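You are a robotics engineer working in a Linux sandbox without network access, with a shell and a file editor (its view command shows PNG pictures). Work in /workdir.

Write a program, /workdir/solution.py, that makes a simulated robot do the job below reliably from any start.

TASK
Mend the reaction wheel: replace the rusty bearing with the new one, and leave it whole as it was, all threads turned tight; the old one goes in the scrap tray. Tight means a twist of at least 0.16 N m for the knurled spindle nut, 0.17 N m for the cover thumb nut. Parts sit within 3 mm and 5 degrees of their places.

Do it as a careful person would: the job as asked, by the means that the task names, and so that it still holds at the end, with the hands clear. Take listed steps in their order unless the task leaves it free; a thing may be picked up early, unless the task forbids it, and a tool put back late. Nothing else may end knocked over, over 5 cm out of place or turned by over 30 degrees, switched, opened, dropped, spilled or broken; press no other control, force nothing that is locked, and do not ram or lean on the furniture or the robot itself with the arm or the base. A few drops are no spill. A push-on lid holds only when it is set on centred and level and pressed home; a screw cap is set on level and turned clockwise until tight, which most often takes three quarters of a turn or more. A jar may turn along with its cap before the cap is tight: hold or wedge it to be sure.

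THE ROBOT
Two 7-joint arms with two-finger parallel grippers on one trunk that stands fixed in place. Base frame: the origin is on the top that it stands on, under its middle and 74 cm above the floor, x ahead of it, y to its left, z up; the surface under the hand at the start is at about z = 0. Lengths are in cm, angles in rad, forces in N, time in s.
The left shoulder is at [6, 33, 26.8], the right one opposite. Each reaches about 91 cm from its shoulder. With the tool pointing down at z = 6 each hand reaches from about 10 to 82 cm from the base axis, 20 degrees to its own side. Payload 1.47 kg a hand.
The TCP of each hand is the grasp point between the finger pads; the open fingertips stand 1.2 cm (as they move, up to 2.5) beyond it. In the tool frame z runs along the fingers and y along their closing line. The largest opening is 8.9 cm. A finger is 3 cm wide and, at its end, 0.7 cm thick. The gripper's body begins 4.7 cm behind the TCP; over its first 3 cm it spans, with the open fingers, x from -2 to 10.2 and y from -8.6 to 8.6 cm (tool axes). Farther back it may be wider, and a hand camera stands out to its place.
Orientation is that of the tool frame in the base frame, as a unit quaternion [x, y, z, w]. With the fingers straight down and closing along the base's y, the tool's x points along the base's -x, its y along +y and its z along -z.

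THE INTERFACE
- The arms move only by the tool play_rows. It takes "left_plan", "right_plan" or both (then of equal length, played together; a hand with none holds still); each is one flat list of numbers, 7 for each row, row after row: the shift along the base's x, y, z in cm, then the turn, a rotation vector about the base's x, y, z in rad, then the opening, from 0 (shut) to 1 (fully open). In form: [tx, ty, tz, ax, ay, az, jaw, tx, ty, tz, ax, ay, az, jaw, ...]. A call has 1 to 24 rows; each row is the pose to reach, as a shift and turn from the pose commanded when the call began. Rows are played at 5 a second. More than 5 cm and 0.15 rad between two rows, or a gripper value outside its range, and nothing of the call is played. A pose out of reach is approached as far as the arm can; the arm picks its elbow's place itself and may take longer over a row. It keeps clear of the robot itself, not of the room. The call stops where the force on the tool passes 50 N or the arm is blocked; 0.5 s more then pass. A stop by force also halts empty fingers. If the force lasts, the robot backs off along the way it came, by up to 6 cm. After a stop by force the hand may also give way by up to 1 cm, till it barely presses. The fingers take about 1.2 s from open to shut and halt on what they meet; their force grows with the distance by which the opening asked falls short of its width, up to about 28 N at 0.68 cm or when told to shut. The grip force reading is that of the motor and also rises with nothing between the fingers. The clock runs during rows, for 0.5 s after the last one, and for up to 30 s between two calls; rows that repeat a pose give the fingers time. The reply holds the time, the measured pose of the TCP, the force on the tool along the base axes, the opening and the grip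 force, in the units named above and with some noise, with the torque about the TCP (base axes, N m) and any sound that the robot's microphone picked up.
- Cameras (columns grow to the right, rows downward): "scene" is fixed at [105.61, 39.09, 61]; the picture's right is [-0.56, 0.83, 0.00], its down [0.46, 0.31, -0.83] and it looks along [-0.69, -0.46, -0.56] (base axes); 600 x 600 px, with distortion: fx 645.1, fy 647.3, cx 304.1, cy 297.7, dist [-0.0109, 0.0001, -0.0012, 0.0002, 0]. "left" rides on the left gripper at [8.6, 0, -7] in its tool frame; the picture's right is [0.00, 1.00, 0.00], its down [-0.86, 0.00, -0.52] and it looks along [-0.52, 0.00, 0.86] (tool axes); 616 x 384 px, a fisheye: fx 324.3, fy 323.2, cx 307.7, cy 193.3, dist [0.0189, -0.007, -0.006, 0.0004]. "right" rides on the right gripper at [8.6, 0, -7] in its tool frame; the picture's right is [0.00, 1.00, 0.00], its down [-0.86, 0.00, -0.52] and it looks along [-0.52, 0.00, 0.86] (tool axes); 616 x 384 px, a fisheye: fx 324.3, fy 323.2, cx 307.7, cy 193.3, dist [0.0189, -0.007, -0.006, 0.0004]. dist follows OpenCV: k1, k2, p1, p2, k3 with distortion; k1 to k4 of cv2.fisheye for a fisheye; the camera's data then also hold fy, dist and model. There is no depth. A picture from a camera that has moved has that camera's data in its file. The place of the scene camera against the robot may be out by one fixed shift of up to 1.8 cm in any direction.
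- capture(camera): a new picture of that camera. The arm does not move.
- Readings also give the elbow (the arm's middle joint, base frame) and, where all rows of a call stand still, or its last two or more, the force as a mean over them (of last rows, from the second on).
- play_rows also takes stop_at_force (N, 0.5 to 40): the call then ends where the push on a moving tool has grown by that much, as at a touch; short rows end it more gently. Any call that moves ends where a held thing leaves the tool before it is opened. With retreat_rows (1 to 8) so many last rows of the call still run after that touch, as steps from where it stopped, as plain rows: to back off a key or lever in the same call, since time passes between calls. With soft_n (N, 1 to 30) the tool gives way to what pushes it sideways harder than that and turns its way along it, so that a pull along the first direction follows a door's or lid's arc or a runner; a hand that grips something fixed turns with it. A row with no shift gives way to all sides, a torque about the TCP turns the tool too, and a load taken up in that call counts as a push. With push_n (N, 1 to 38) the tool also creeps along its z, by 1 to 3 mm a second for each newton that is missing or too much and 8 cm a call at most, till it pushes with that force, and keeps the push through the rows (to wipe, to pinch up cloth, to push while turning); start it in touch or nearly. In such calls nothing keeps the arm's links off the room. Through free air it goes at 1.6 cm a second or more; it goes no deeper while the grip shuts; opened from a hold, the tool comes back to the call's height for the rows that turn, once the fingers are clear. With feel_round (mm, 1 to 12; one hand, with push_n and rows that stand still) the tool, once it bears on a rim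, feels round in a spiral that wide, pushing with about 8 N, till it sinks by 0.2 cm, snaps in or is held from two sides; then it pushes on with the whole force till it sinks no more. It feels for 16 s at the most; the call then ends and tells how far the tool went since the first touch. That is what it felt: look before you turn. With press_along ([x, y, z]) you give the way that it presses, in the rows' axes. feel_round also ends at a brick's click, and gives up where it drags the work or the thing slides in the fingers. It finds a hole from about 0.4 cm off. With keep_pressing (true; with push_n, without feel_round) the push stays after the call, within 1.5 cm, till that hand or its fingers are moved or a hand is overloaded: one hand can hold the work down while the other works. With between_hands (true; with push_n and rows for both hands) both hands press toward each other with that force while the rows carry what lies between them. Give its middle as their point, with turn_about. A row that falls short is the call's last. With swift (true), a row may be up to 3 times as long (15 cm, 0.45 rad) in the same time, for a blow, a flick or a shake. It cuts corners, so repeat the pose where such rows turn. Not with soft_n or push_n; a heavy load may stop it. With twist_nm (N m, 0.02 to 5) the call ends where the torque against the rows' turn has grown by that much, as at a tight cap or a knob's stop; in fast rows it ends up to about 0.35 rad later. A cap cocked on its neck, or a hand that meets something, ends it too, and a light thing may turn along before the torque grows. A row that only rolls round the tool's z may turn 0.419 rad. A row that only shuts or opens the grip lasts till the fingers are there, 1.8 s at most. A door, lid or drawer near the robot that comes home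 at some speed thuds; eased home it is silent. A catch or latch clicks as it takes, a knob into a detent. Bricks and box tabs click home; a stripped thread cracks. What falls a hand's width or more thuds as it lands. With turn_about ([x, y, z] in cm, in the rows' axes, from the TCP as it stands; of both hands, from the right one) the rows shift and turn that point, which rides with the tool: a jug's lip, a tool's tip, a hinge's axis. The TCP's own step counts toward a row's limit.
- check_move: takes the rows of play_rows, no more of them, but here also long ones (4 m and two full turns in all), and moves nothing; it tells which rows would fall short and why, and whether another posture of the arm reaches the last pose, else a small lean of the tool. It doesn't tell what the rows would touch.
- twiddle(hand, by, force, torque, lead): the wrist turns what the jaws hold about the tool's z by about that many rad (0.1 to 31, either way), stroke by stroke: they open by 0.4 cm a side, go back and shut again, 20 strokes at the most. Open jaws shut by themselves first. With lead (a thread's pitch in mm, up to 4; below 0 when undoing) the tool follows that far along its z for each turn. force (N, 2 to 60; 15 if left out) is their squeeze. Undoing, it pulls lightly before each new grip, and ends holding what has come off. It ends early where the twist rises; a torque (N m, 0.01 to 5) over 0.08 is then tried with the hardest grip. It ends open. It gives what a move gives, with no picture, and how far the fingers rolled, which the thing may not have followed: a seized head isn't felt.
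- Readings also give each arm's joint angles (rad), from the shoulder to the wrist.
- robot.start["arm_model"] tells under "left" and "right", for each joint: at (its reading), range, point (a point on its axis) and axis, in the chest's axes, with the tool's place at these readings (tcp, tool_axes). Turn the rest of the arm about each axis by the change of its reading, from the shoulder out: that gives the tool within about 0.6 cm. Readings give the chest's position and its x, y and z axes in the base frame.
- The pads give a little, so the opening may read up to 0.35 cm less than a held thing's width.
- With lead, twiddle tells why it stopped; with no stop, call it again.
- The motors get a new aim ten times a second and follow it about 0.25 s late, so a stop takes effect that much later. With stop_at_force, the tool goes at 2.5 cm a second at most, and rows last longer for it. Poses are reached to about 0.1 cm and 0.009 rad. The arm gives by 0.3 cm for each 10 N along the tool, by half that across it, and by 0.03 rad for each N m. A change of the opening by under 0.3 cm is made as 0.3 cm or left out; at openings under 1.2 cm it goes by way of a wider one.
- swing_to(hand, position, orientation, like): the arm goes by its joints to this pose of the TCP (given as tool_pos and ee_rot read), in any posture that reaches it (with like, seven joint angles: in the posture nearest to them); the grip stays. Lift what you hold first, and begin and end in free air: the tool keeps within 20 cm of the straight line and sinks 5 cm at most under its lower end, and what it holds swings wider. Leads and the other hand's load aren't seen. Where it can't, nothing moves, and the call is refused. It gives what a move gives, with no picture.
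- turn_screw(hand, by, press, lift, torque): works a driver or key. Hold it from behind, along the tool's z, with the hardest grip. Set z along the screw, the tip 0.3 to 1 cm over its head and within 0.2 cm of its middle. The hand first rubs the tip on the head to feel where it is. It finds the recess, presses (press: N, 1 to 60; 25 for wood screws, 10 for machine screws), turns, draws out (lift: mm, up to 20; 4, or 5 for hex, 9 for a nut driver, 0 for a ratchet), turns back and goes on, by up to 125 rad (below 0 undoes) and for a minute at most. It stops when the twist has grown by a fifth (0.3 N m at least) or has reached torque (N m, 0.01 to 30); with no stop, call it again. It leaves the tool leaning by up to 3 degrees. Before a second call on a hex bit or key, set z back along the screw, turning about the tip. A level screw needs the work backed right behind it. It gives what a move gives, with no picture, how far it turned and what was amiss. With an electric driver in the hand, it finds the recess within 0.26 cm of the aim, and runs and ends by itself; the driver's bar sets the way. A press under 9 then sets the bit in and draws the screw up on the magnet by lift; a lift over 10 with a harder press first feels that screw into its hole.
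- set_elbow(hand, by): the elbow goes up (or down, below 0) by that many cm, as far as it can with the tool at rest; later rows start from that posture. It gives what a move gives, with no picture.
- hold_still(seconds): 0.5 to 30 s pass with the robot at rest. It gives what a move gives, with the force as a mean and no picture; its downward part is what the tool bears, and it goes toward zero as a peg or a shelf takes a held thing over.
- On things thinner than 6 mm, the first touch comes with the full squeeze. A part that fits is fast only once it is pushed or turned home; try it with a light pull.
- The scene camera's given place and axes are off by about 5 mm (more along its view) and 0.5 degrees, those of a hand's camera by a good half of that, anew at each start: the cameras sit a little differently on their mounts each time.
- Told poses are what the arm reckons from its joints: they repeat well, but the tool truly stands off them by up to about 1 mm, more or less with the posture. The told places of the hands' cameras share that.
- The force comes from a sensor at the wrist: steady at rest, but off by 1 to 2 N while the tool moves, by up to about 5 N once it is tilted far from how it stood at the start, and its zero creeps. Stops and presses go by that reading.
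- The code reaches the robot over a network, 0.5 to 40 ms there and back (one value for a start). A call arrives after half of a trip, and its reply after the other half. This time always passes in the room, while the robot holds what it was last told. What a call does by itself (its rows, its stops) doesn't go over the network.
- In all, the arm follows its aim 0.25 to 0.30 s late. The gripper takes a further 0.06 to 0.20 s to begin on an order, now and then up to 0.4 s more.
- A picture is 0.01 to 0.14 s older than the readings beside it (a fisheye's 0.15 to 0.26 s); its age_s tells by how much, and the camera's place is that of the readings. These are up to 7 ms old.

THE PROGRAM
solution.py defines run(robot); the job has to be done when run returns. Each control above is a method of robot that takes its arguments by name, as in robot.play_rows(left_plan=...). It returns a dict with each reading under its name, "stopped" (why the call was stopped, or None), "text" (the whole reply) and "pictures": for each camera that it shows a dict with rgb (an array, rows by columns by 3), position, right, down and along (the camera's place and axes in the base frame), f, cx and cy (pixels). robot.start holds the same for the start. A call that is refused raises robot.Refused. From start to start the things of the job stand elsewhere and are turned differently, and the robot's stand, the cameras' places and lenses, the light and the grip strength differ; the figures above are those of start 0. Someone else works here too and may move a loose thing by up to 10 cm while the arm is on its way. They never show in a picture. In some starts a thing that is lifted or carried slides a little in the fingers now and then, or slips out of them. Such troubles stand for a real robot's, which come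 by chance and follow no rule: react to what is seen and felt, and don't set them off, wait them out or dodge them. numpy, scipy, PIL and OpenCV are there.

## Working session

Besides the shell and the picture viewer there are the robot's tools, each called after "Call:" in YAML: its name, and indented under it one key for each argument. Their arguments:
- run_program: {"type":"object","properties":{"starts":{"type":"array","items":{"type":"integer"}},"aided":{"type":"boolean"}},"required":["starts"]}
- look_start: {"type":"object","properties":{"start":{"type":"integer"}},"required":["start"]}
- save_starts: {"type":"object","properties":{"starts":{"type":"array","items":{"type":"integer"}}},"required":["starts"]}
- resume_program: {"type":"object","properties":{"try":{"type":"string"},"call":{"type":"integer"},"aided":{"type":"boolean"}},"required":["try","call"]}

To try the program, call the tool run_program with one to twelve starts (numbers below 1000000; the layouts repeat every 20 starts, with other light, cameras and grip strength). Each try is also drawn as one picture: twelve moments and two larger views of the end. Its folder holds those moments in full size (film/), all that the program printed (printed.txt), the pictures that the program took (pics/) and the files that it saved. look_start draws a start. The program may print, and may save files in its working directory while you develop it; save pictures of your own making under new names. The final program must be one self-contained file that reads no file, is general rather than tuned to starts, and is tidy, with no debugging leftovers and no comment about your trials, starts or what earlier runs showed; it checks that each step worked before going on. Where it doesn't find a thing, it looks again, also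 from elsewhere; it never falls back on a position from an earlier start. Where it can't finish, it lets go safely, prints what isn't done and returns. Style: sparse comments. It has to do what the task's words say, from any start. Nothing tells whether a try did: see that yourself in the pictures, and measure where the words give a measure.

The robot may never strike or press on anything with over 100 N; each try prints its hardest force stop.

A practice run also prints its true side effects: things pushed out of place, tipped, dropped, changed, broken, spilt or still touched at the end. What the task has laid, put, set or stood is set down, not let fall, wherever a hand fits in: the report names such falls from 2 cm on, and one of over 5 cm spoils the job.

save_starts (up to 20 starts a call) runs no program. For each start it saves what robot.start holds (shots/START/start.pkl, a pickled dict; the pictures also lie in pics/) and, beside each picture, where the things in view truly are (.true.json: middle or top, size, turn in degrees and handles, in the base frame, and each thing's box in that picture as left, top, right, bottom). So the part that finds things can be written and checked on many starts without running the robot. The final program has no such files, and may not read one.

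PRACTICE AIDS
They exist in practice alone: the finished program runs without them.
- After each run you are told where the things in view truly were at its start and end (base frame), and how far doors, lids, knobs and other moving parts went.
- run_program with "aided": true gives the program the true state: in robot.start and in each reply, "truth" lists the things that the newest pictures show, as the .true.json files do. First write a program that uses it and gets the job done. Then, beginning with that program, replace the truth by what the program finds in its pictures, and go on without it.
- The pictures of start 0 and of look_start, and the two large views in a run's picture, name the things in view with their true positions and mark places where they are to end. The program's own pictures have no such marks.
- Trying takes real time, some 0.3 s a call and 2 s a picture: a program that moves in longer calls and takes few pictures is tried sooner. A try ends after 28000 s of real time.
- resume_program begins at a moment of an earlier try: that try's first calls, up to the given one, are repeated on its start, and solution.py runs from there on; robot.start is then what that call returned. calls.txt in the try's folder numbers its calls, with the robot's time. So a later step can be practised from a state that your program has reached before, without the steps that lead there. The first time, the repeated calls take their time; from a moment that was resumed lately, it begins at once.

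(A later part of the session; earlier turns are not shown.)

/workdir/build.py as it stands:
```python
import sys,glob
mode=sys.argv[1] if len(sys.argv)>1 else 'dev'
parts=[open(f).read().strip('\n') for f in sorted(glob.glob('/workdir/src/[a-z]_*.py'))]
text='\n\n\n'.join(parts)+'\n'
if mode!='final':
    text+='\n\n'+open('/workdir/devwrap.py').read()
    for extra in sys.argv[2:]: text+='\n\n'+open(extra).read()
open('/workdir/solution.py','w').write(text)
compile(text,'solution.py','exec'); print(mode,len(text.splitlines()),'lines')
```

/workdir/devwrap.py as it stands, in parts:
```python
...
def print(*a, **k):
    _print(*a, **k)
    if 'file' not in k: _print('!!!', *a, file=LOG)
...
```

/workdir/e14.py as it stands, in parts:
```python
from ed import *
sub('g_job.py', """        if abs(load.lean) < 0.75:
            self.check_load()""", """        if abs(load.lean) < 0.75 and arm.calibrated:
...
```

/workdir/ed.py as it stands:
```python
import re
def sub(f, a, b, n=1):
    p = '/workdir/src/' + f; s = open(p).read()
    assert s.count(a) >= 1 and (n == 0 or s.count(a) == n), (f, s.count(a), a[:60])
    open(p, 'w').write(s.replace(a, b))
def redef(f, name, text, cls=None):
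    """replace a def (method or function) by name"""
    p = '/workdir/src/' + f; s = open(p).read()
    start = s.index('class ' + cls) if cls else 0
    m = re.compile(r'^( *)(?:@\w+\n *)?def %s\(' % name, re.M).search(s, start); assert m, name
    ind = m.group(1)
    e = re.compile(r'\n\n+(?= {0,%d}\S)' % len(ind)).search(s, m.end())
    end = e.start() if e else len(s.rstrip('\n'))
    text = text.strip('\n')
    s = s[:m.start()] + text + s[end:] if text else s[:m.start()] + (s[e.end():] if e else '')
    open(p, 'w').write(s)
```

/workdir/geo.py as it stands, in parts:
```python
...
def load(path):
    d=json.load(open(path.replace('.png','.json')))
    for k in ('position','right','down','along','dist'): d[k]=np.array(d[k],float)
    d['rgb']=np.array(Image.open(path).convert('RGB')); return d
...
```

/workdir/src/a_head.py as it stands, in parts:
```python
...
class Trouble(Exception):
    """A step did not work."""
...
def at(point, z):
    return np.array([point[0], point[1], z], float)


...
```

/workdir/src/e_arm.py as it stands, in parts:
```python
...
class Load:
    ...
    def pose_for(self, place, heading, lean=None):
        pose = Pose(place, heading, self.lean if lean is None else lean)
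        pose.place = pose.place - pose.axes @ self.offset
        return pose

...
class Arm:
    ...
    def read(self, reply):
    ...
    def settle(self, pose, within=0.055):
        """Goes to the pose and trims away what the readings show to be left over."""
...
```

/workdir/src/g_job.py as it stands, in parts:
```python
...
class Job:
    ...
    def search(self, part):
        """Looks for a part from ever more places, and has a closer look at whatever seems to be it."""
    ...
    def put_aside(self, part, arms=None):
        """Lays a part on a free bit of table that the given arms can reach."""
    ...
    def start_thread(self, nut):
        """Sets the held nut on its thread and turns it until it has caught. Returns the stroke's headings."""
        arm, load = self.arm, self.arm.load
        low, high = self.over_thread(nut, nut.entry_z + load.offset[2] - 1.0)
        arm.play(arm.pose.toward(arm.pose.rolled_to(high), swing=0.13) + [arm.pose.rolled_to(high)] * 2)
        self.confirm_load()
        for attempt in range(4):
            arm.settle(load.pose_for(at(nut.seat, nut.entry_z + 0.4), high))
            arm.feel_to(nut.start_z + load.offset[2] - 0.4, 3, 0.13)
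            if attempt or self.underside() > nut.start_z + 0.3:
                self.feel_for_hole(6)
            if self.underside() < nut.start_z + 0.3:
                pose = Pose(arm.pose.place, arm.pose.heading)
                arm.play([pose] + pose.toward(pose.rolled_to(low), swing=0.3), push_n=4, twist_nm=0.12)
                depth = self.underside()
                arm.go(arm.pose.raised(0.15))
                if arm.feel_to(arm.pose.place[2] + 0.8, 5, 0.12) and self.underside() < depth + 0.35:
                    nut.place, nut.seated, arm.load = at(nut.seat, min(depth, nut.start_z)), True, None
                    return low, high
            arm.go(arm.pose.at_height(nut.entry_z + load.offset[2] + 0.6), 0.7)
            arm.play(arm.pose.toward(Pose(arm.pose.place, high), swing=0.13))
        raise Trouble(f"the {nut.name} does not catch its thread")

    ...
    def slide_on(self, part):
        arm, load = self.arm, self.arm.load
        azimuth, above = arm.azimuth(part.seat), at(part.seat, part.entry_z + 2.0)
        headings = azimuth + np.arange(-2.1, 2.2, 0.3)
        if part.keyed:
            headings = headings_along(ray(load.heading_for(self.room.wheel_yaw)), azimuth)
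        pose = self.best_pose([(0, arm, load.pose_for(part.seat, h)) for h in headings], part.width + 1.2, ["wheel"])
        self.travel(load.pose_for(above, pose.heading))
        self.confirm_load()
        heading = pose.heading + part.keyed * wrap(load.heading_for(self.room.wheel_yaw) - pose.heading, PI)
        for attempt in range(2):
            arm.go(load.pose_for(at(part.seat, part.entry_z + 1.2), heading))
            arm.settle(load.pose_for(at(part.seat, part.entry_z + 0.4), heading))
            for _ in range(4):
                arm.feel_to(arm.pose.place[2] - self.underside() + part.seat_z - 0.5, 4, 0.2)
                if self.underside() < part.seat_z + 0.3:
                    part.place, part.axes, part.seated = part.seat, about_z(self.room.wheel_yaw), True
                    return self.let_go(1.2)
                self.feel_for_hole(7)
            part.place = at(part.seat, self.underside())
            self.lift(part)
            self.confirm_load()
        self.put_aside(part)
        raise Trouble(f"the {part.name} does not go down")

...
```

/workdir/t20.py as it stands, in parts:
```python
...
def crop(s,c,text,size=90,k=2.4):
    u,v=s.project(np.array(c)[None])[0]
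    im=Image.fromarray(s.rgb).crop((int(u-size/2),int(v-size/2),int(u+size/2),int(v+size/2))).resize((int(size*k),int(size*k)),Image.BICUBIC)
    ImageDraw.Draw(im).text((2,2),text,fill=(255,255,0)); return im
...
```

Call:
run_program:
  starts: [200,201,202,203,204,205,206,207,208,209,210,211]

```text
start 200: the program ran to its end; ended at 952 s after 498 calls; force stops 0; side effects: none; picture: runs/035_start200/film.png
truly, at the start (base frame, cm): new bearing middle [66.8, 2.5, 0.7], turned -43.0 degrees; domed wheel cover middle [55.5, 3.7, 6.9], turned -180.0 degrees; cover thumb nut middle [62.3, 3.7, 6.6], turned -180.0 degrees; cover thumb nut middle [48.7, 3.7, 6.6], turned -180.0 degrees; scrap top [29.2, -13.7, 0.4], turned -144.0 degrees; scrap tray middle [29.2, -13.7, 1.3], turned -144.0 degrees; leaflet middle [65.1, -21.0, 13.3], turned -167.0 degrees
truly, at the end (base frame, cm): domed wheel cover middle [55.5, 3.7, 6.9], turned 180.0 degrees; cover thumb nut middle [62.3, 3.7, 6.6], turned -73.0 degrees; cover thumb nut middle [48.7, 3.7, 6.6], turned -74.0 degrees; rusty bearing middle [29.1, -13.4, 1.1], turned 147.0 degrees; scrap top [29.2, -13.7, 0.4], turned -144.0 degrees; wiring chart middle [55.5, -53.6, 13.3], turned 0.0 degrees
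The wheel is mended and the rusty bearing lies in the tray.

start 201: the program ran to its end; ended at 971 s after 497 calls; force stops 0; side effects: none; picture: runs/035_start201/film.png
truly, at the start (base frame, cm): new bearing middle [54.2, 34.7, 0.7], turned 31.0 degrees; domed wheel cover middle [29.6, 20.6, 6.9], turned -135.0 degrees; cover thumb nut middle [34.4, 25.5, 6.6], turned -135.0 degrees; cover thumb nut middle [24.7, 15.8, 6.6], turned -135.0 degrees; scrap top [14.6, -3.8, 0.4], turned -162.0 degrees; leaflet middle [52.5, 10.0, 13.3], turned -127.0 degrees; scrap tray middle [14.6, -3.8, 1.3], turned -162.0 degrees
truly, at the end (base frame, cm): domed wheel cover middle [29.6, 20.6, 6.9], turned -135.0 degrees; cover thumb nut middle [34.4, 25.5, 6.6], turned -42.0 degrees; cover thumb nut middle [24.7, 15.8, 6.6], turned -34.0 degrees; rusty bearing middle [14.7, -3.7, 1.1], turned -167.0 degrees; scrap top [14.6, -3.8, 0.4], turned -162.0 degrees
The wheel is mended and the rusty bearing lies in the tray.

start 202: the program ran to its end; ended at 1207 s after 638 calls; force stops 0; side effects: none; picture: runs/035_start202/film.png
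truly, at the start (base frame, cm): new bearing middle [25.8, 5.3, 0.7], turned 6.0 degrees; domed wheel cover middle [44.5, -3.7, 6.9], turned 0.0 degrees; cover thumb nut middle [37.7, -3.7, 6.6], turned 0.0 degrees; cover thumb nut middle [51.3, -3.7, 6.6], turned 0.0 degrees; scrap top [76.0, -8.7, 0.4], turned 1.0 degrees; leaflet middle [56.4, 26.5, 13.3], turned -4.0 degrees; wiring chart middle [44.5, 53.6, 13.3], turned 180.0 degrees
truly, at the end (base frame, cm): new bearing middle [44.5, -3.7, 3.7], turned -21.0 degrees; domed wheel cover middle [44.5, -3.6, 6.9], turned 0.0 degrees; cover thumb nut middle [37.7, -3.7, 6.6], turned 107.0 degrees; cover thumb nut middle [51.3, -3.7, 6.6], turned 107.0 degrees; rusty bearing middle [75.8, -8.7, 1.1], turned -37.0 degrees; scrap top [76.0, -8.7, 0.4], turned 1.0 degrees; wiring chart middle [44.5, 53.6, 13.3], turned 180.0 degrees
the thumb nut does not catch its thread
the thumb nut does not catch its thread
the thumb nut does not catch its thread
the thumb nut does not catch its thread
The wheel is mended and the rusty bearing lies in the tray.

start 203: the program ran to its end; ended at 1020 s after 538 calls; force stops 0; side effects: none; picture: runs/035_start203/film.png
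truly, at the start (base frame, cm): new bearing middle [21.1, 26.2, 0.7], turned -132.0 degrees; domed wheel cover middle [21.3, 10.5, 6.9], turned -90.0 degrees; cover thumb nut middle [21.3, 17.3, 6.6], turned -90.0 degrees; cover thumb nut middle [21.3, 3.7, 6.6], turned -90.0 degrees; scrap top [18.8, -22.1, 0.4], turned -84.0 degrees; leaflet middle [51.4, 1.7, 13.3], turned -92.0 degrees
truly, at the end (base frame, cm): new bearing middle [21.3, 10.5, 3.7], turned -123.0 degrees; brass flywheel middle [21.2, 10.5, 4.7], turned -91.0 degrees; domed wheel cover middle [21.4, 10.4, 6.9], turned -90.0 degrees; knurled spindle nut middle [21.3, 10.5, 7.0], turned 10.0 degrees; cover thumb nut middle [21.3, 17.3, 6.6], turned 16.0 degrees; cover thumb nut middle [21.3, 3.7, 6.6], turned 25.0 degrees; rusty bearing middle [18.8, -22.0, 1.1], turned -156.0 degrees; scrap top [18.8, -22.1, 0.4], turned -84.0 degrees
The wheel is mended and the rusty bearing lies in the tray.

start 204: the program ran to its end; ended at 1105 s after 569 calls; force stops 0; side effects: none; picture: runs/035_start204/film.png
truly, at the start (base frame, cm): new bearing middle [35.6, 26.0, 0.7], turned -25.0 degrees; domed wheel cover middle [29.6, 13.6, 6.9], turned -135.0 degrees; cover thumb nut middle [34.4, 18.4, 6.6], turned -135.0 degrees; cover thumb nut middle [24.7, 8.8, 6.6], turned -135.0 degrees; scrap top [17.0, -7.5, 0.4], turned -158.0 degrees; leaflet middle [51.5, 1.9, 13.3], turned -137.0 degrees; scrap tray middle [17.0, -7.5, 1.3], turned -158.0 degrees
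truly, at the end (base frame, cm): domed wheel cover middle [29.6, 13.6, 6.9], turned -135.0 degrees; cover thumb nut middle [34.4, 18.4, 6.6], turned -48.0 degrees; cover thumb nut middle [24.7, 8.8, 6.6], turned -55.0 degrees; rusty bearing middle [16.8, -7.5, 1.1], turned -171.0 degrees; scrap top [17.0, -7.5, 0.4], turned -158.0 degrees
the fingers missed the new bearing
The wheel is mended and the rusty bearing lies in the tray.

start 205: the program ran to its end; ended at 1002 s after 506 calls; force stops 0; side effects: none; picture: runs/035_start205/film.png
truly, at the start (base frame, cm): new bearing middle [36.8, 18.9, 0.7], turned -25.0 degrees; domed wheel cover middle [26.3, 15.5, 6.9], turned -90.0 degrees; cover thumb nut middle [26.3, 22.3, 6.6], turned -90.0 degrees; cover thumb nut middle [26.3, 8.7, 6.6], turned -90.0 degrees; scrap top [23.4, -18.5, 0.4], turned -62.0 degrees; leaflet middle [54.5, 20.7, 13.3], turned -94.0 degrees; scrap tray middle [23.4, -18.5, 1.3], turned -62.0 degrees
truly, at the end (base frame, cm): domed wheel cover middle [26.2, 15.5, 6.9], turned -90.0 degrees; cover thumb nut middle [26.3, 22.3, 6.6], turned -33.0 degrees; cover thumb nut middle [26.3, 8.7, 6.6], turned -4.0 degrees; rusty bearing middle [23.4, -18.4, 1.1], turned 156.0 degrees; scrap top [23.4, -18.5, 0.4], turned -62.0 degrees
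The wheel is mended and the rusty bearing lies in the tray.

start 206: the program ran to its end; ended at 996 s after 510 calls; force stops 0; side effects: none; picture: runs/035_start206/film.png
truly, at the start (base frame, cm): new bearing middle [47.2, 33.7, 0.7], turned 105.0 degrees; domed wheel cover middle [33.1, 17.1, 6.9], turned -135.0 degrees; cover thumb nut middle [37.9, 21.9, 6.6], turned -135.0 degrees; cover thumb nut middle [28.3, 12.3, 6.6], turned -135.0 degrees; scrap top [20.6, -3.9, 0.4], turned -75.0 degrees; leaflet middle [45.9, -7.7, 13.3], turned -133.0 degrees; scrap tray middle [20.6, -3.9, 1.3], turned -75.0 degrees
truly, at the end (base frame, cm): domed wheel cover middle [33.1, 17.0, 6.9], turned -135.0 degrees; cover thumb nut middle [37.9, 21.9, 6.6], turned -38.0 degrees; cover thumb nut middle [28.3, 12.3, 6.6], turned -44.0 degrees; rusty bearing middle [20.7, -4.0, 1.1], turned -104.0 degrees; scrap top [20.6, -4.0, 0.4], turned -75.0 degrees
The wheel is mended and the rusty bearing lies in the tray.

start 207: the program ran to its end; ended at 1345 s after 730 calls; force stops 0; side effects: none; picture: runs/035_start207/film.png
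truly, at the start (base frame, cm): new bearing middle [20.0, -13.2, 0.7], turned -2.0 degrees; domed wheel cover middle [8.7, -10.5, 6.9], turned 90.0 degrees; cover thumb nut middle [8.7, -17.3, 6.6], turned 90.0 degrees; cover thumb nut middle [8.7, -3.7, 6.6], turned 90.0 degrees; scrap top [11.4, 12.7, 0.4], turned -145.0 degrees
truly, at the end (base frame, cm): new bearing middle [8.7, -10.5, 3.7], turned 36.0 degrees; domed wheel cover middle [8.6, -10.5, 6.9], turned 90.0 degrees; cover thumb nut middle [8.7, -17.3, 6.6], turned -127.0 degrees; cover thumb nut middle [8.7, -3.7, 6.6], turned 100.0 degrees; rusty bearing middle [11.5, 12.8, 1.1], turned 159.0 degrees; scrap top [11.4, 12.7, 0.4], turned -145.0 degrees
the cover slipped out of the fingers
The wheel is mended and the rusty bearing lies in the tray.

start 208: the program ran to its end; ended at 1071 s after 534 calls; force stops 0; side effects: none; picture: runs/035_start208/film.png
truly, at the start (base frame, cm): new bearing middle [72.3, 11.2, 0.7], turned -71.0 degrees; domed wheel cover middle [55.5, 3.7, 6.9], turned -180.0 degrees; cover thumb nut middle [62.3, 3.7, 6.6], turned -180.0 degrees; cover thumb nut middle [48.7, 3.7, 6.6], turned -180.0 degrees; scrap top [33.2, 4.7, 0.4], turned 161.0 degrees; scrap tray middle [33.2, 4.7, 1.3], turned 161.0 degrees; leaflet middle [65.6, -19.1, 13.3], turned -164.0 degrees
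truly, at the end (base frame, cm): domed wheel cover middle [55.6, 3.7, 6.9], turned 180.0 degrees; cover thumb nut middle [62.3, 3.7, 6.6], turned -82.0 degrees; cover thumb nut middle [48.7, 3.7, 6.6], turned -89.0 degrees; rusty bearing middle [33.0, 4.8, 1.1], turned 113.0 degrees; scrap top [33.2, 4.7, 0.4], turned 161.0 degrees; wiring chart middle [55.5, -53.6, 13.3], turned 0.0 degrees
The wheel is mended and the rusty bearing lies in the tray.

start 209: the program ran to its end; ended at 997 s after 520 calls; force stops 0; side effects: none; picture: runs/035_start209/film.png
truly, at the start (base frame, cm): new bearing middle [70.9, -1.9, 0.7], turned -11.0 degrees; domed wheel cover middle [55.5, 3.7, 6.9], turned -180.0 degrees; cover thumb nut middle [62.3, 3.7, 6.6], turned -180.0 degrees; cover thumb nut middle [48.7, 3.7, 6.6], turned -180.0 degrees; scrap top [29.5, -1.1, 0.4], turned -160.0 degrees; scrap tray middle [29.5, -1.1, 1.3], turned -160.0 degrees; leaflet middle [60.1, -19.8, 13.3], turned 177.0 degrees
truly, at the end (base frame, cm): domed wheel cover middle [55.6, 3.7, 6.9], turned 180.0 degrees; cover thumb nut middle [62.3, 3.7, 6.6], turned -80.0 degrees; cover thumb nut middle [48.7, 3.7, 6.6], turned -71.0 degrees; rusty bearing middle [29.5, -1.2, 1.1], turned 156.0 degrees; scrap top [29.5, -1.1, 0.4], turned -160.0 degrees; wiring chart middle [55.5, -53.6, 13.3], turned 0.0 degrees
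The wheel is mended and the rusty bearing lies in the tray.

start 210: the program ran to its end; ended at 1010 s after 525 calls; force stops 0; side effects: none; picture: runs/035_start210/film.png
truly, at the start (base frame, cm): new bearing middle [28.5, 40.4, 0.7], turned 24.0 degrees; domed wheel cover middle [21.3, 10.5, 6.9], turned -90.0 degrees; cover thumb nut middle [21.3, 17.3, 6.6], turned -90.0 degrees; cover thumb nut middle [21.3, 3.7, 6.6], turned -90.0 degrees; scrap top [19.1, -22.6, 0.4], turned -78.0 degrees; leaflet middle [48.3, 5.5, 13.3], turned -81.0 degrees
truly, at the end (base frame, cm): domed wheel cover middle [21.3, 10.5, 6.9], turned -90.0 degrees; cover thumb nut middle [21.3, 17.3, 6.6], turned 40.0 degrees; cover thumb nut middle [21.3, 3.7, 6.6], turned 6.0 degrees; rusty bearing middle [19.4, -22.4, 1.1], turned -158.0 degrees; scrap top [19.1, -22.6, 0.4], turned -78.0 degrees
The wheel is mended and the rusty bearing lies in the tray.

start 211: the program ran to its end; ended at 1088 s after 603 calls; force stops 0; side effects: none; picture: runs/035_start211/film.png
truly, at the start (base frame, cm): new bearing middle [39.8, 27.7, 0.7], turned -130.0 degrees; domed wheel cover middle [29.6, 20.6, 6.9], turned -135.0 degrees; cover thumb nut middle [34.4, 25.5, 6.6], turned -135.0 degrees; cover thumb nut middle [24.7, 15.8, 6.6], turned -135.0 degrees; scrap top [17.3, 6.1, 0.4], turned -81.0 degrees; leaflet middle [44.3, 0.5, 13.3], turned -131.0 degrees; wiring chart middle [70.1, -19.9, 13.3], turned 45.0 degrees; scrap tray middle [17.3, 6.1, 1.3], turned -81.0 degrees
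truly, at the end (base frame, cm): domed wheel cover middle [29.5, 20.6, 6.9], turned -135.0 degrees; cover thumb nut middle [34.4, 25.5, 6.6], turned 136.0 degrees; cover thumb nut middle [24.7, 15.8, 6.6], turned -19.0 degrees; rusty bearing middle [17.2, 5.9, 1.1], turned -105.0 degrees; scrap top [17.3, 6.1, 0.4], turned -81.0 degrees
the thumb nut slipped out of the fingers
The wheel is mended and the rusty bearing lies in the tray.
```

```bash
cd /workdir && cp solution.py good_035.py && rm -rf src_bak3 && cp -r src src_bak3 && ls runs/035_start202 && wc -l runs/035_start202/calls.txt && sed -n 440,560p runs/035_start202/calls.txt | cut -c1-200
```

```text
calls.txt
film
film.png
pics
printed.txt
solution.py
638 runs/035_start202/calls.txt
440 756.9 s play_rows
441 758.0 s play_rows
442 761.8 s play_rows
443 762.7 s play_rows
444 763.4 s play_rows
445 764.4 s play_rows
446 765.4 s play_rows
447 769.1 s play_rows
448 770.1 s play_rows
449 770.8 s play_rows
450 772.6 s play_rows
451 772.6 s check_move
452 772.7 s check_move
453 778.0 s play_rows
454 778.1 s check_move
455 778.1 s check_move
456 783.0 s play_rows
457 784.1 s hold_still
458 784.1 s capture
459 785.3 s play_rows
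460 786.2 s play_rows
461 787.5 s play_rows
462 796.5 s play_rows
463 797.6 s play_rows
464 798.3 s play_rows
465 799.3 s play_rows
466 800.3 s play_rows
467 804.0 s play_rows
468 805.0 s play_rows
469 805.8 s play_rows
470 806.7 s play_rows
471 807.7 s play_rows
472 810.5 s play_rows
473 811.4 s play_rows
474 812.2 s play_rows
475 813.1 s play_rows
476 814.2 s play_rows
477 818.1 s play_rows
478 819.0 s play_rows
479 819.8 s play_rows
480 821.5 s play_rows
481 821.6 s check_move
482 821.6 s check_move
483 827.0 s play_rows
484 827.0 s check_move
485 827.0 s check_move
486 832.0 s play_rows
487 833.0 s hold_still
488 833.1 s capture
489 834.3 s play_rows
490 835.3 s play_rows
491 838.2 s play_rows
492 839.2 s play_rows
493 839.9 s play_rows
494 840.9 s play_rows
495 842.8 s play_rows
496 859.8 s play_rows
497 860.8 s play_rows
498 861.6 s play_rows
499 862.5 s play_rows
500 863.5 s play_rows
501 864.4 s play_rows
502 865.4 s play_rows
503 866.3 s play_rows
504 867.4 s play_rows
505 870.0 s play_rows
506 871.0 s play_rows
507 871.8 s play_rows
508 872.7 s play_rows
509 873.7 s play_rows
510 876.5 s play_rows
511 877.4 s play_rows
512 878.1 s play_rows
513 879.9 s play_rows
514 879.9 s check_move
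515 880.0 s check_move
516 885.4 s play_rows
517 885.4 s check_move
518 885.4 s check_move
519 890.4 s play_rows
520 891.4 s hold_still
521 891.4 s capture
522 892.6 s play_rows
523 893.6 s play_rows
524 894.9 s play_rows
525 897.6 s play_rows
526 900.5 s play_rows
527 901.2 s play_rows
528 902.2 s play_rows
529 905.4 s play_rows
530 906.9 s play_rows
531 910.5 s play_rows
532 914.8 s play_rows
533 916.2 s play_rows
534 919.3 s play_rows
535 923.7 s play_rows
536 925.0 s play_rows
537 928.2 s play_rows
538 932.5 s play_rows
539 934.0 s play_rows
540 937.2 s play_rows
541 941.4 s play_rows
542 942.9 s play_rows
543 946.0 s play_rows
544 950.2 s play_rows
545 951.7 s play_rows
546 954.9 s play_rows
547 959.2 s play_rows
548 960.8 s play_rows
549 964.3 s play_rows
550 968.5 s play_rows
551 970.0 s play_rows
552 971.0 s play_rows
553 973.7 s play_rows
554 988.1 s twiddle
555 989.7 s play_rows
556 1004.1 s twiddle
557 1005.7 s play_rows
558 1018.9 s twiddle
559 1020.1 s play_rows
560 1022.0 s play_rows
```

View /workdir/runs/035_start202/film.png

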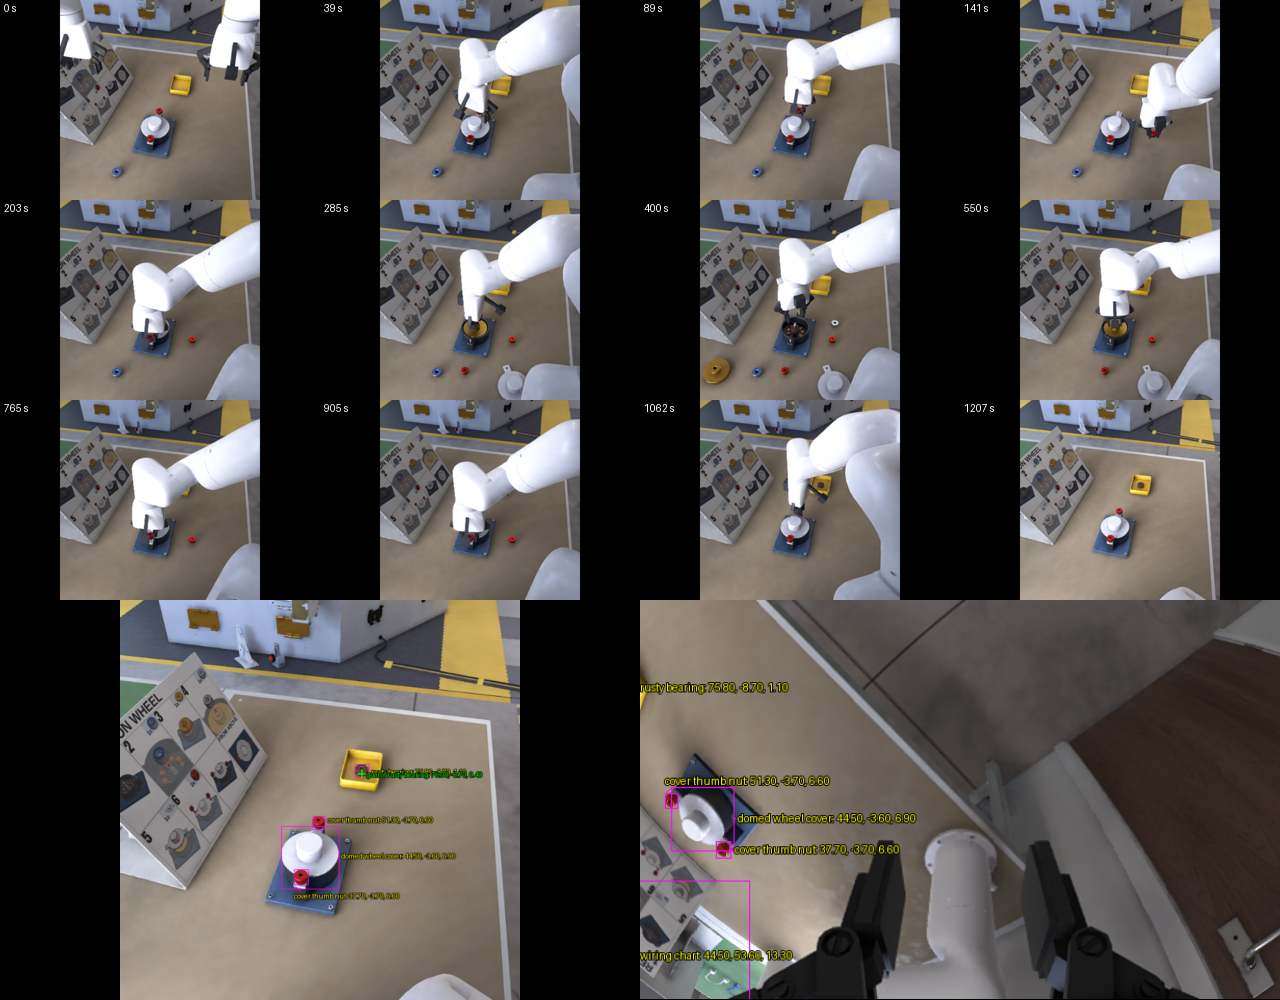

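```bash
cd /workdir && python3 build.py dev
```

```text
dev 2180 lines
```

Call:
run_program:
  starts: [202,204]
  aided: true

```text
start 202: the program ran to its end; ended at 1028 s after 547 calls; force stops 0; side effects: none; picture: runs/036_start202/film.png
truly, at the start (base frame, cm): new bearing middle [25.8, 5.3, 0.7], turned 6.0 degrees; domed wheel cover middle [44.5, -3.7, 6.9], turned 0.0 degrees; cover thumb nut middle [37.7, -3.7, 6.6], turned 0.0 degrees; cover thumb nut middle [51.3, -3.7, 6.6], turned 0.0 degrees; scrap top [76.0, -8.7, 0.4], turned 1.0 degrees; leaflet middle [56.4, 26.5, 13.3], turned -4.0 degrees; wiring chart middle [44.5, 53.6, 13.3], turned 180.0 degrees
truly, at the end (base frame, cm): new bearing middle [44.5, -3.7, 3.7], turned -19.0 degrees; domed wheel cover middle [44.6, -3.6, 6.9], turned 0.0 degrees; cover thumb nut middle [37.7, -3.7, 6.6], turned 124.0 degrees; cover thumb nut middle [51.3, -3.7, 6.6], turned 105.0 degrees; rusty bearing middle [75.8, -8.7, 1.1], turned -36.0 degrees; scrap top [76.0, -8.7, 0.4], turned 1.0 degrees; wiring chart middle [44.5, 53.6, 13.3], turned 180.0 degrees
the thumb nut slipped out of the fingers
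The wheel is mended and the rusty bearing lies in the tray.

start 204: the program ran to its end; ended at 974 s after 506 calls; force stops 0; side effects: none; picture: runs/036_start204/film.png
truly, at the start (base frame, cm): new bearing middle [35.6, 26.0, 0.7], turned -25.0 degrees; domed wheel cover middle [29.6, 13.6, 6.9], turned -135.0 degrees; cover thumb nut middle [34.4, 18.4, 6.6], turned -135.0 degrees; cover thumb nut middle [24.7, 8.8, 6.6], turned -135.0 degrees; scrap top [17.0, -7.5, 0.4], turned -158.0 degrees; leaflet middle [51.5, 1.9, 13.3], turned -137.0 degrees; scrap tray middle [17.0, -7.5, 1.3], turned -158.0 degrees
truly, at the end (base frame, cm): domed wheel cover middle [29.7, 13.6, 6.9], turned -135.0 degrees; cover thumb nut middle [34.4, 18.4, 6.6], turned -40.0 degrees; cover thumb nut middle [24.7, 8.8, 6.6], turned -23.0 degrees; rusty bearing middle [16.8, -7.5, 1.1], turned -171.0 degrees; scrap top [17.0, -7.5, 0.4], turned -158.0 degrees
The wheel is mended and the rusty bearing lies in the tray.
```

```bash
cd /workdir && grep -n "STEP\|!!!\|BAD\|calibrated" runs/036_start202/log.txt | cut -c1-200; cat lg.sh; grep -n "start_thread" runs/036_start202/log.txt | cut -c1-220 | tail -40
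```

```text
36:   calibrated right [-0.102 -0.092 -0.452 -0.003 -0.001 0.000] wheel [44.53 -3.60 0.00] -0.2 err [0.03 0.10 -0.05] yaw 0.0 tilt 0
38:=== STEP put_aside thumb nut call 54 real 67 cpu 7
76:=== STEP put_aside thumb nut call 95 real 194 cpu 7
102:!!! the thumb nut slipped out of the fingers
112:   sight thumb nut shot 20 span 0.4 NONE err [8.53 0.43 5.60] yaw 22.0 tilt 0 BAD
143:=== STEP put_aside cover call 177 real 385 cpu 12
163:=== STEP put_aside spindle nut call 198 real 408 cpu 13
200:=== STEP put_aside flywheel call 238 real 518 cpu 13
220:=== STEP scrap rusty bearing call 259 real 549 cpu 13
230:   held rusty bearing offset [-0.06 0.00 2.59] err [0.15 0.33 0.03] yaw 16.0 tilt 12 BAD
239:=== STEP put_on new bearing call 284 real 586 cpu 14
263:=== STEP put_on flywheel call 310 real 629 cpu 15
285:=== STEP put_on spindle nut call 334 real 660 cpu 15
333:=== STEP put_on cover call 386 real 801 cpu 16
356:=== STEP put_on thumb nut call 411 real 834 cpu 18
406:=== STEP put_on thumb nut call 465 real 1005 cpu 19
462:=== STEP put_on thumb nut call 525 real 1184 cpu 20
480:!!! The wheel is mended and the rusty bearing lies in the tray.
#!/bin/bash
# lg.sh run from to : compact log lines
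awk -v a=$2 -v b=$3 '/^[0-9]/{n=$1} n>=a&&n<=b' runs/$1/log.txt | sed -E 's/ STOP stopped in row ([0-9]+) \([a-z]+ hand\): the / STOP\1 /; s/ +/ /g; s/<[a-z_<]*//' | cut -c1-${4:-150}
296:351 560 r start_thread<screw_on<put_on 22  [44.49 -3.57 12.92] h-3.09 l0.006 F[0.3 -0.0 -0.8] T[-0.01 0.03 -0.01] w2.81 j-2.47 e54   
300:354 563 r settle<start_thread<screw_on<p 3  [44.56 -3.58 10.09] h-3.09 l0.006 F[-0.1 -0.1 -0.8] T[0.02 -0.02 0.00] w2.81 j-2.44 e54   
301:355 564 r feel_to<start_thread<screw_on< 8 stop_=3 [44.58 -3.57 10.04] h-3.09 l0.006 F[0.3 0.1 0.0] T[0.01 0.01 0.00] w2.81 j-2.44 e54 STOP stopped in row 3 (right hand): the force on the tool changed  
302:356 573 r feel_for_hole<start_thread<scr 2 push_=6 feel_=4 [44.22 -3.69 9.81] h-3.09 l0.017 F[-0.2 -0.0 4.8] T[0.04 0.00 -0.01] w2.81 j-2.42 e54 STOP stopped in row 2 (right hand): it sank and bears again, or i  {'th
303:357 578 r start_thread<screw_on<put_on 18 push_=4 twist=0.12 [44.38 -3.85 9.68] h-1.80 l0.008 F[1.9 -3.3 3.7] T[-0.05 0.05 0.02] w2.81 j2.44 e54   
304:358 579 r start_thread<screw_on<put_on 1  [44.39 -3.85 9.67] h-1.81 l0.002 F[1.0 -3.3 2.0] T[-0.08 -0.15 0.01] w2.81 j2.44 e54   
305:359 580 r feel_to<start_thread<screw_on< 7 stop_=5 [44.39 -3.85 9.67] h-1.81 l0.004 F[2.5 -1.2 -0.8] T[0.00 -0.05 0.01] w2.81 j2.44 e54 STOP stopped in row 4 (right hand): the force on the tool changed  
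367:428 712 r start_thread<screw_on<put_on 22  [37.81 -3.60 12.72] h-3.03 l0.006 F[0.5 0.0 -0.8] T[0.00 0.07 0.00] w2.42 j-2.49 e56   
371:431 715 r settle<start_thread<screw_on<p 3  [37.75 -3.60 10.14] h-3.02 l0.006 F[0.4 0.0 -0.5] T[0.00 0.06 0.00] w2.42 j-2.48 e55   
372:432 716 r feel_to<start_thread<screw_on< 11 stop_=3 [37.72 -3.60 9.77] h-3.02 l0.006 F[-0.1 0.0 -0.5] T[0.02 0.07 0.00] w2.42 j-2.48 e55 STOP stopped in row 5 (right hand): the force on the tool changed  
373:433 719 r feel_for_hole<start_thread<scr 2 push_=6 feel_=4 [37.56 -3.67 9.05] h-3.02 l0.000 F[-1.9 -1.2 3.7] T[-0.02 0.06 0.00] w2.42 j-2.47 e55 STOP stopped in row 2 (right hand): it sank and bears again, or i  {'th
374:434 724 r start_thread<screw_on<put_on 18 push_=4 twist=0.12 [37.62 -3.78 8.97] h-1.74 l0.003 F[1.3 -1.8 3.6] T[-0.09 0.08 0.01] w2.42 j2.50 e55   
375:435 724 r start_thread<screw_on<put_on 1  [37.62 -3.78 8.97] h-1.74 l0.003 F[3.3 -0.5 -0.4] T[-0.05 0.05 0.00] w2.42 j2.50 e55   
376:436 726 r feel_to<start_thread<screw_on< 7 stop_=5 [37.62 -3.78 8.97] h-1.74 l0.004 F[1.2 0.5 -0.4] T[-0.03 0.06 -0.03] w2.42 j2.50 e55 STOP stopped in row 4 (right hand): the force on the tool changed  
417:482 844 r start_thread<screw_on<put_on 22  [51.31 -3.66 12.76] h3.14 l0.004 F[0.1 0.1 -0.8] T[-0.02 0.01 -0.01] w2.38 j-2.36 e51   
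421:485 846 r settle<start_thread<screw_on<p 3  [51.34 -3.61 10.18] h3.14 l0.006 F[0.1 0.0 -0.6] T[-0.01 0.02 -0.01] w2.38 j-2.33 e51   
422:486 847 r settle<start_thread<screw_on<p 2  [51.33 -3.62 10.06] h-3.14 l0.006 F[0.3 0.0 -0.9] T[-0.01 0.03 0.00] w2.38 j-2.34 e51   
423:487 849 r feel_to<start_thread<screw_on< 11 stop_=3 [51.35 -3.64 9.69] h-3.14 l0.006 F[0.0 0.2 -0.2] T[-0.04 0.07 0.00] w2.38 j-2.34 e51 STOP stopped in row 5 (right hand): the force on the tool changed  
424:488 852 r feel_for_hole<start_thread<scr 2 push_=6 feel_=4 [51.19 -3.63 9.08] h-3.14 l0.004 F[-1.6 -0.4 3.7] T[0.05 0.00 -0.01] w2.38 j-2.33 e50 STOP stopped in row 2 (right hand): it sank and bears again, or i  {'th
425:489 856 r start_thread<screw_on<put_on 18 push_=4 twist=0.12 [51.27 -3.60 9.05] h1.17 l0.003 F[0.6 0.3 0.0] T[0.00 0.02 -0.01] w2.38 j-0.48 e51 STOP stopped in row 9 (right hand): the torque grew by the amount  
426:490 856 r start_thread<screw_on<put_on 1  [51.27 -3.60 9.05] h1.17 l0.003 F[1.2 0.9 -2.8] T[-0.01 0.00 0.01] w2.38 j-0.49 e51   
427:491 857 r feel_to<start_thread<screw_on< 7 stop_=5 [51.27 -3.60 9.05] h1.17 l0.003 F[0.3 -0.1 -1.2] T[-0.01 0.05 0.00] w2.38 j-0.49 e51 STOP stopped in row 3 (right hand): the force on the tool changed  
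```

```bash
cd /workdir && ls runs/035_start202/pics | tail -50 | tr '\n' ' '; sed -n 385,440p runs/035_start202/calls.txt | tr '\n' ';'
```

```text
267_right.json 267_right.png 278_right.json 278_right.png 284_right.json 284_right.png 295_right.json 295_right.png 303_right.json 303_right.png 309_right.json 309_right.png 320_right.json 320_right.png 330_right.json 330_right.png 337_right.json 337_right.png 352_right.json 352_right.png 391_right.json 391_right.png 397_right.json 397_right.png 411_right.json 411_right.png 420_right.json 420_right.png 426_right.json 426_right.png 439_right.json 439_right.png 476_right.json 476_right.png 506_right.json 506_right.png 537_right.json 537_right.png 571_right.json 571_right.png 615_right.json 615_right.png 621_right.json 621_right.png 635_right.json 635_right.png 677_right.json 677_right.png 692_right.json 692_right.png 385 670.0 s play_rows;386 670.9 s play_rows;387 671.0 s check_move;388 671.1 s check_move;389 673.2 s play_rows;390 673.3 s check_move;391 673.3 s check_move;392 678.2 s play_rows;393 679.3 s hold_still;394 679.3 s capture;395 680.3 s play_rows;396 681.3 s play_rows;397 688.1 s play_rows;398 689.0 s play_rows;399 689.8 s play_rows;400 690.7 s play_rows;401 691.7 s play_rows;402 697.1 s play_rows;403 698.1 s play_rows;404 698.8 s play_rows;405 699.8 s play_rows;406 700.7 s play_rows;407 701.6 s play_rows;408 702.6 s play_rows;409 703.5 s play_rows;410 704.5 s play_rows;411 705.6 s play_rows;412 717.2 s play_rows;413 718.2 s play_rows;414 718.9 s play_rows;415 719.9 s play_rows;416 720.8 s play_rows;417 721.8 s play_rows;418 725.8 s play_rows;419 726.7 s play_rows;420 727.5 s play_rows;421 729.2 s play_rows;422 729.2 s check_move;423 729.3 s check_move;424 734.6 s play_rows;425 734.7 s check_move;426 734.7 s check_move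;427 739.7 s play_rows;428 740.7 s hold_still;429 740.7 s capture;430 741.9 s play_rows;431 743.0 s play_rows;432 747.2 s play_rows;433 748.2 s play_rows;434 748.9 s play_rows;435 749.9 s play_rows;436 750.9 s play_rows;437 754.2 s play_rows;438 755.2 s play_rows;439 756.0 s play_rows;440 756.9 s play_rows;
```

```bash
cd /workdir && python3 - <<'EOF'
from PIL import Image
import json
ims=[]
for n in (426,439,476,506,537,571):
    im=Image.open(f'runs/035_start202/pics/{n}_right.png').crop((200,130,416,384)).resize((432,508),Image.LANCZOS); ims.append(im)
    print(n,json.load(open(f'runs/035_start202/pics/{n}_right.json'))['position'])
W=Image.new('RGB',(432*3,508*2))
for i,im in enumerate(ims): W.paste(im,(432*(i%3),508*(i//3)))
W.save('v/a.png')
EOF
```

```text
426 [33.5, 2.86, 16.94]
439 [29.34, -5.11, 19.73]
476 [29.24, -4.64, 20.11]
506 [29.31, -4.76, 20.12]
537 [29.31, -4.71, 20.09]
571 [29.31, -4.74, 20.11]
```

View /workdir/v/a.png

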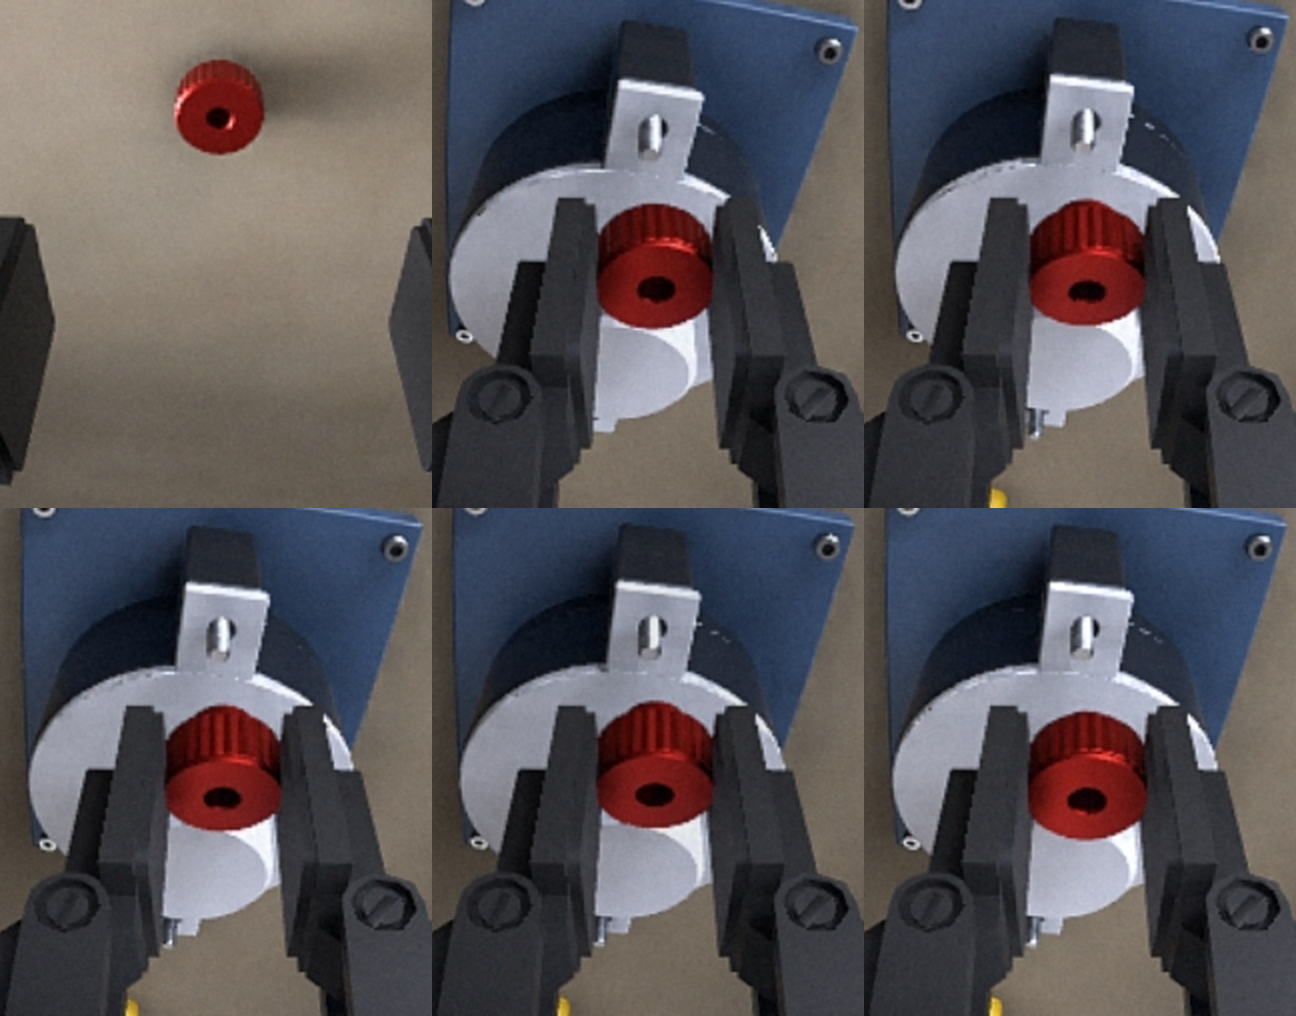

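```bash
cd /workdir && cat > t26.py <<'EOF'
import glob,re,numpy as np
np.set_printoptions(precision=2,suppress=True)
rows=[]
for f in sorted(glob.glob('runs/0[2-3]*/log.txt')):
    L=open(f).read().splitlines(); cal=None; out=[]
    for i,l in enumerate(L):
        m=re.search(r'calibrated (\w+).* err \[(.*?)\]',l)
        if m: cal=np.array(m[2].split(),float)
        if 'start_thread<screw_on' in l and l.split()[3].startswith('start_thread') and 'push_' not in l and i+1<len(L) and 'check_load' in ' '.join(L[i+1:i+4]):
            seg=L[i+1:i+12]
            cl=next(s for s in seg if s.strip().startswith('check_load'))
            m=re.search(r'err \[(.*?)\].*tilt (\d+)',cl)
            n=0
            for s in L[i+1:]:
                if 'roll_back' in s or '!!!' in s or 'STEP' in s: break
                n+='feel_for_hole' in s
            if m: out.append('%s t%s n%d'%(np.array(m[1].split(),float),m[2],n)); rows.append(n)
    if out: print(f[5:-8],cal,' | '.join(out))
print(np.bincount(rows))
EOF
python3 t26.py | cut -c1-200 | tail -70
```

```text
023_start10 [ 0.07 -0.12  0.  ] [ 0.09  0.05 -0.06] t1 n0 | [0.   0.04 0.02] t1 n1 | [ 0.1   0.09 -0.02] t0 n1
023_start14 [0.07 0.   0.  ] [-0.02  0.08 -0.02] t0 n0 | [ 0.01  0.01 -0.02] t0 n1 | [0.02 0.08 0.01] t0 n1
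023_start15 [-0.01 -0.07  0.  ] [ 0.02 -0.   -0.04] t1 n0 | [-0.02 -0.02 -0.02] t0 n0 | [ 0.03 -0.04  0.03] t1 n0
023_start16 [-0.17 -0.06  0.  ] [-0.06 -0.13 -0.04] t1 n0 | [ 0.02 -0.15  0.04] t1 n0 | [ 0.01 -0.07 -0.01] t1 n0
023_start18 [-0.01  0.01  0.  ] [-0.    0.06  0.01] t0 n0 | [ 0.02 -0.08  0.03] t1 n0 | [-0.   -0.04 -0.  ] t0 n0
023_start19 [-0.06 -0.07  0.  ] [-0.03 -0.01  0.04] t1 n0 | [-0.03  0.01 -0.06] t0 n0 | [-0.03 -0.05  0.01] t0 n0
023_start2 [0.07 0.11 0.  ] [-0.18  0.11 -0.01] t0 n0 | [-0.09  0.11  0.05] t1 n1 | [-0.14  0.11 -0.  ] t1 n1
023_start4 [0.02 0.01 0.  ] [0.01 0.04 0.06] t0 n0 | [-0.02  0.07 -0.05] t0 n1 | [0.03 0.07 0.  ] t1 n1
026_start17 [-0.    0.   -0.05] [-0.04  0.04 -0.06] t0 n0 | [-0.05 -0.   -0.09] t0 n1 | [ 0.02  0.1  -0.04] t1 n1
026_start7 [ 0.08  0.05 -0.05] [0.   0.03 0.01] t0 n0 | [ 0.03 -0.06  0.02] t1 n0 | [ 0.14 -0.07  0.03] t0 n1 | [-0.08 -0.05 -0.03] t0 n1
027_start100 [ 0.06  0.02 -0.05] [-0.06  0.04 -0.02] t0 n0 | [-0.03 -0.02 -0.03] t0 n0 | [0.04 0.05 0.01] t0 n1
027_start101 [-0.14  0.16 -0.05] [-0.03  0.07 -0.06] t1 n0 | [-0.09  0.09 -0.06] t1 n0 | [-0.14 -0.02 -0.02] t1 n1
027_start102 [ 0.11  0.02 -0.05] [-0.05  0.01  0.1 ] t1 n1 | [-0.    0.01 -0.04] t0 n1 | [ 0.   -0.02  0.03] t0 n1
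027_start103 [-0.08 -0.04 -0.05] [0.01 0.04 0.08] t0 n0 | [-0.02  0.07 -0.02] t1 n0 | [-0.02  0.07 -0.02] t1 n0 | [ 0.09  0.07 -0.02] t1 n2
027_start104 [-0.08 -0.09 -0.05] [-0.04  0.02 -0.03] t1 n0 | [ 0.03 -0.08 -0.03] t1 n0 | [-0.04 -0.08 -0.07] t0 n0
027_start105 [ 0.02 -0.03 -0.05] [0.01 0.06 0.04] t0 n0 | [ 0.02 -0.01  0.  ] t1 n0 | [-0.01 -0.03 -0.05] t1 n0
027_start108 [-0.01 -0.06 -0.05] [ 0.04  0.   -0.03] t0 n0 | [ 0.03 -0.05 -0.02] t0 n0 | [0.05 0.05 0.02] t0 n1
027_start109 [-0.   -0.03 -0.05] [-0.02  0.08 -0.04] t1 n0 | [-0.05  0.03  0.  ] t0 n0 | [-0.06  0.04 -0.01] t0 n1
027_start112 [-0.04  0.14 -0.05] [-0.1   0.06  0.02] t0 n0 | [-0.09 -0.01  0.03] t1 n0 | [0.01 0.05 0.05] t1 n0
027_start113 [-0.08 -0.02 -0.05] [ 0.05 -0.02 -0.02] t0 n0 | [ 0.01 -0.09  0.02] t0 n0 | [-0.05  0.    0.03] t0 n0
028_start122 [-0.03 -0.08 -0.05] [-0.12  0.01 -0.07] t0 n0
028_start123 [ 0.02 -0.12 -0.05] [0.03 0.05 0.03] t0 n0 | [ 0.09 -0.02  0.03] t0 n0 | [ 0.13  0.12 -0.11] t0 n1
028_start126 [-0.02  0.11 -0.05] [-0.04  0.11  1.58] t180 n0
028_start132 [ 0.01 -0.03 -0.05] [-0.05  0.22 -0.01] t180 n3 | [-0.06  0.19 -0.06] t180 n3 | [-0.06  0.23  0.18] t180 n4 | [-0.04  0.18  0.11] t179 n4 | [-0.03  0.2   1.68] t179 n0
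028_start135 [-0.07  0.01 -0.05] [-0.03 -0.06 -0.03] t0 n0 | [ 0.   -0.09  0.02] t0 n0
036_start202 [ 0.03  0.1  -0.05] [-0.21  0.04  0.23] t1 n1 | [-0.19 -0.01 -0.04] t1 n1 | [-0.11  0.05 -0.06] t0 n1
036_start204 [-0.09 -0.1  -0.05] [-0.07  0.04 -0.05] t0 n0 | [-0.01 -0.01  0.01] t0 n0 | [-0.05  0.01  0.01] t1 n0
[52 23  1  2  2]
```

```bash
cd /workdir && cat > e15.py <<'EOF'
from ed import *
sub('g_job.py', """        for attempt in range(4):
            arm.settle(load.pose_for(at(nut.seat, nut.entry_z + 0.4), high))""", """        for attempt in range(2):
            arm.settle(load.pose_for(at(nut.seat, nut.entry_z + 0.4), high))""")
sub('g_job.py', """        raise Trouble(f"the {nut.name} does not catch its thread")""", """        self.put_aside(nut)
        raise Trouble(f"the {nut.name} does not catch its thread")""")
EOF
python3 e15.py; python3 build.py dev x_drop.py
```

```text
dev 2209 lines
```

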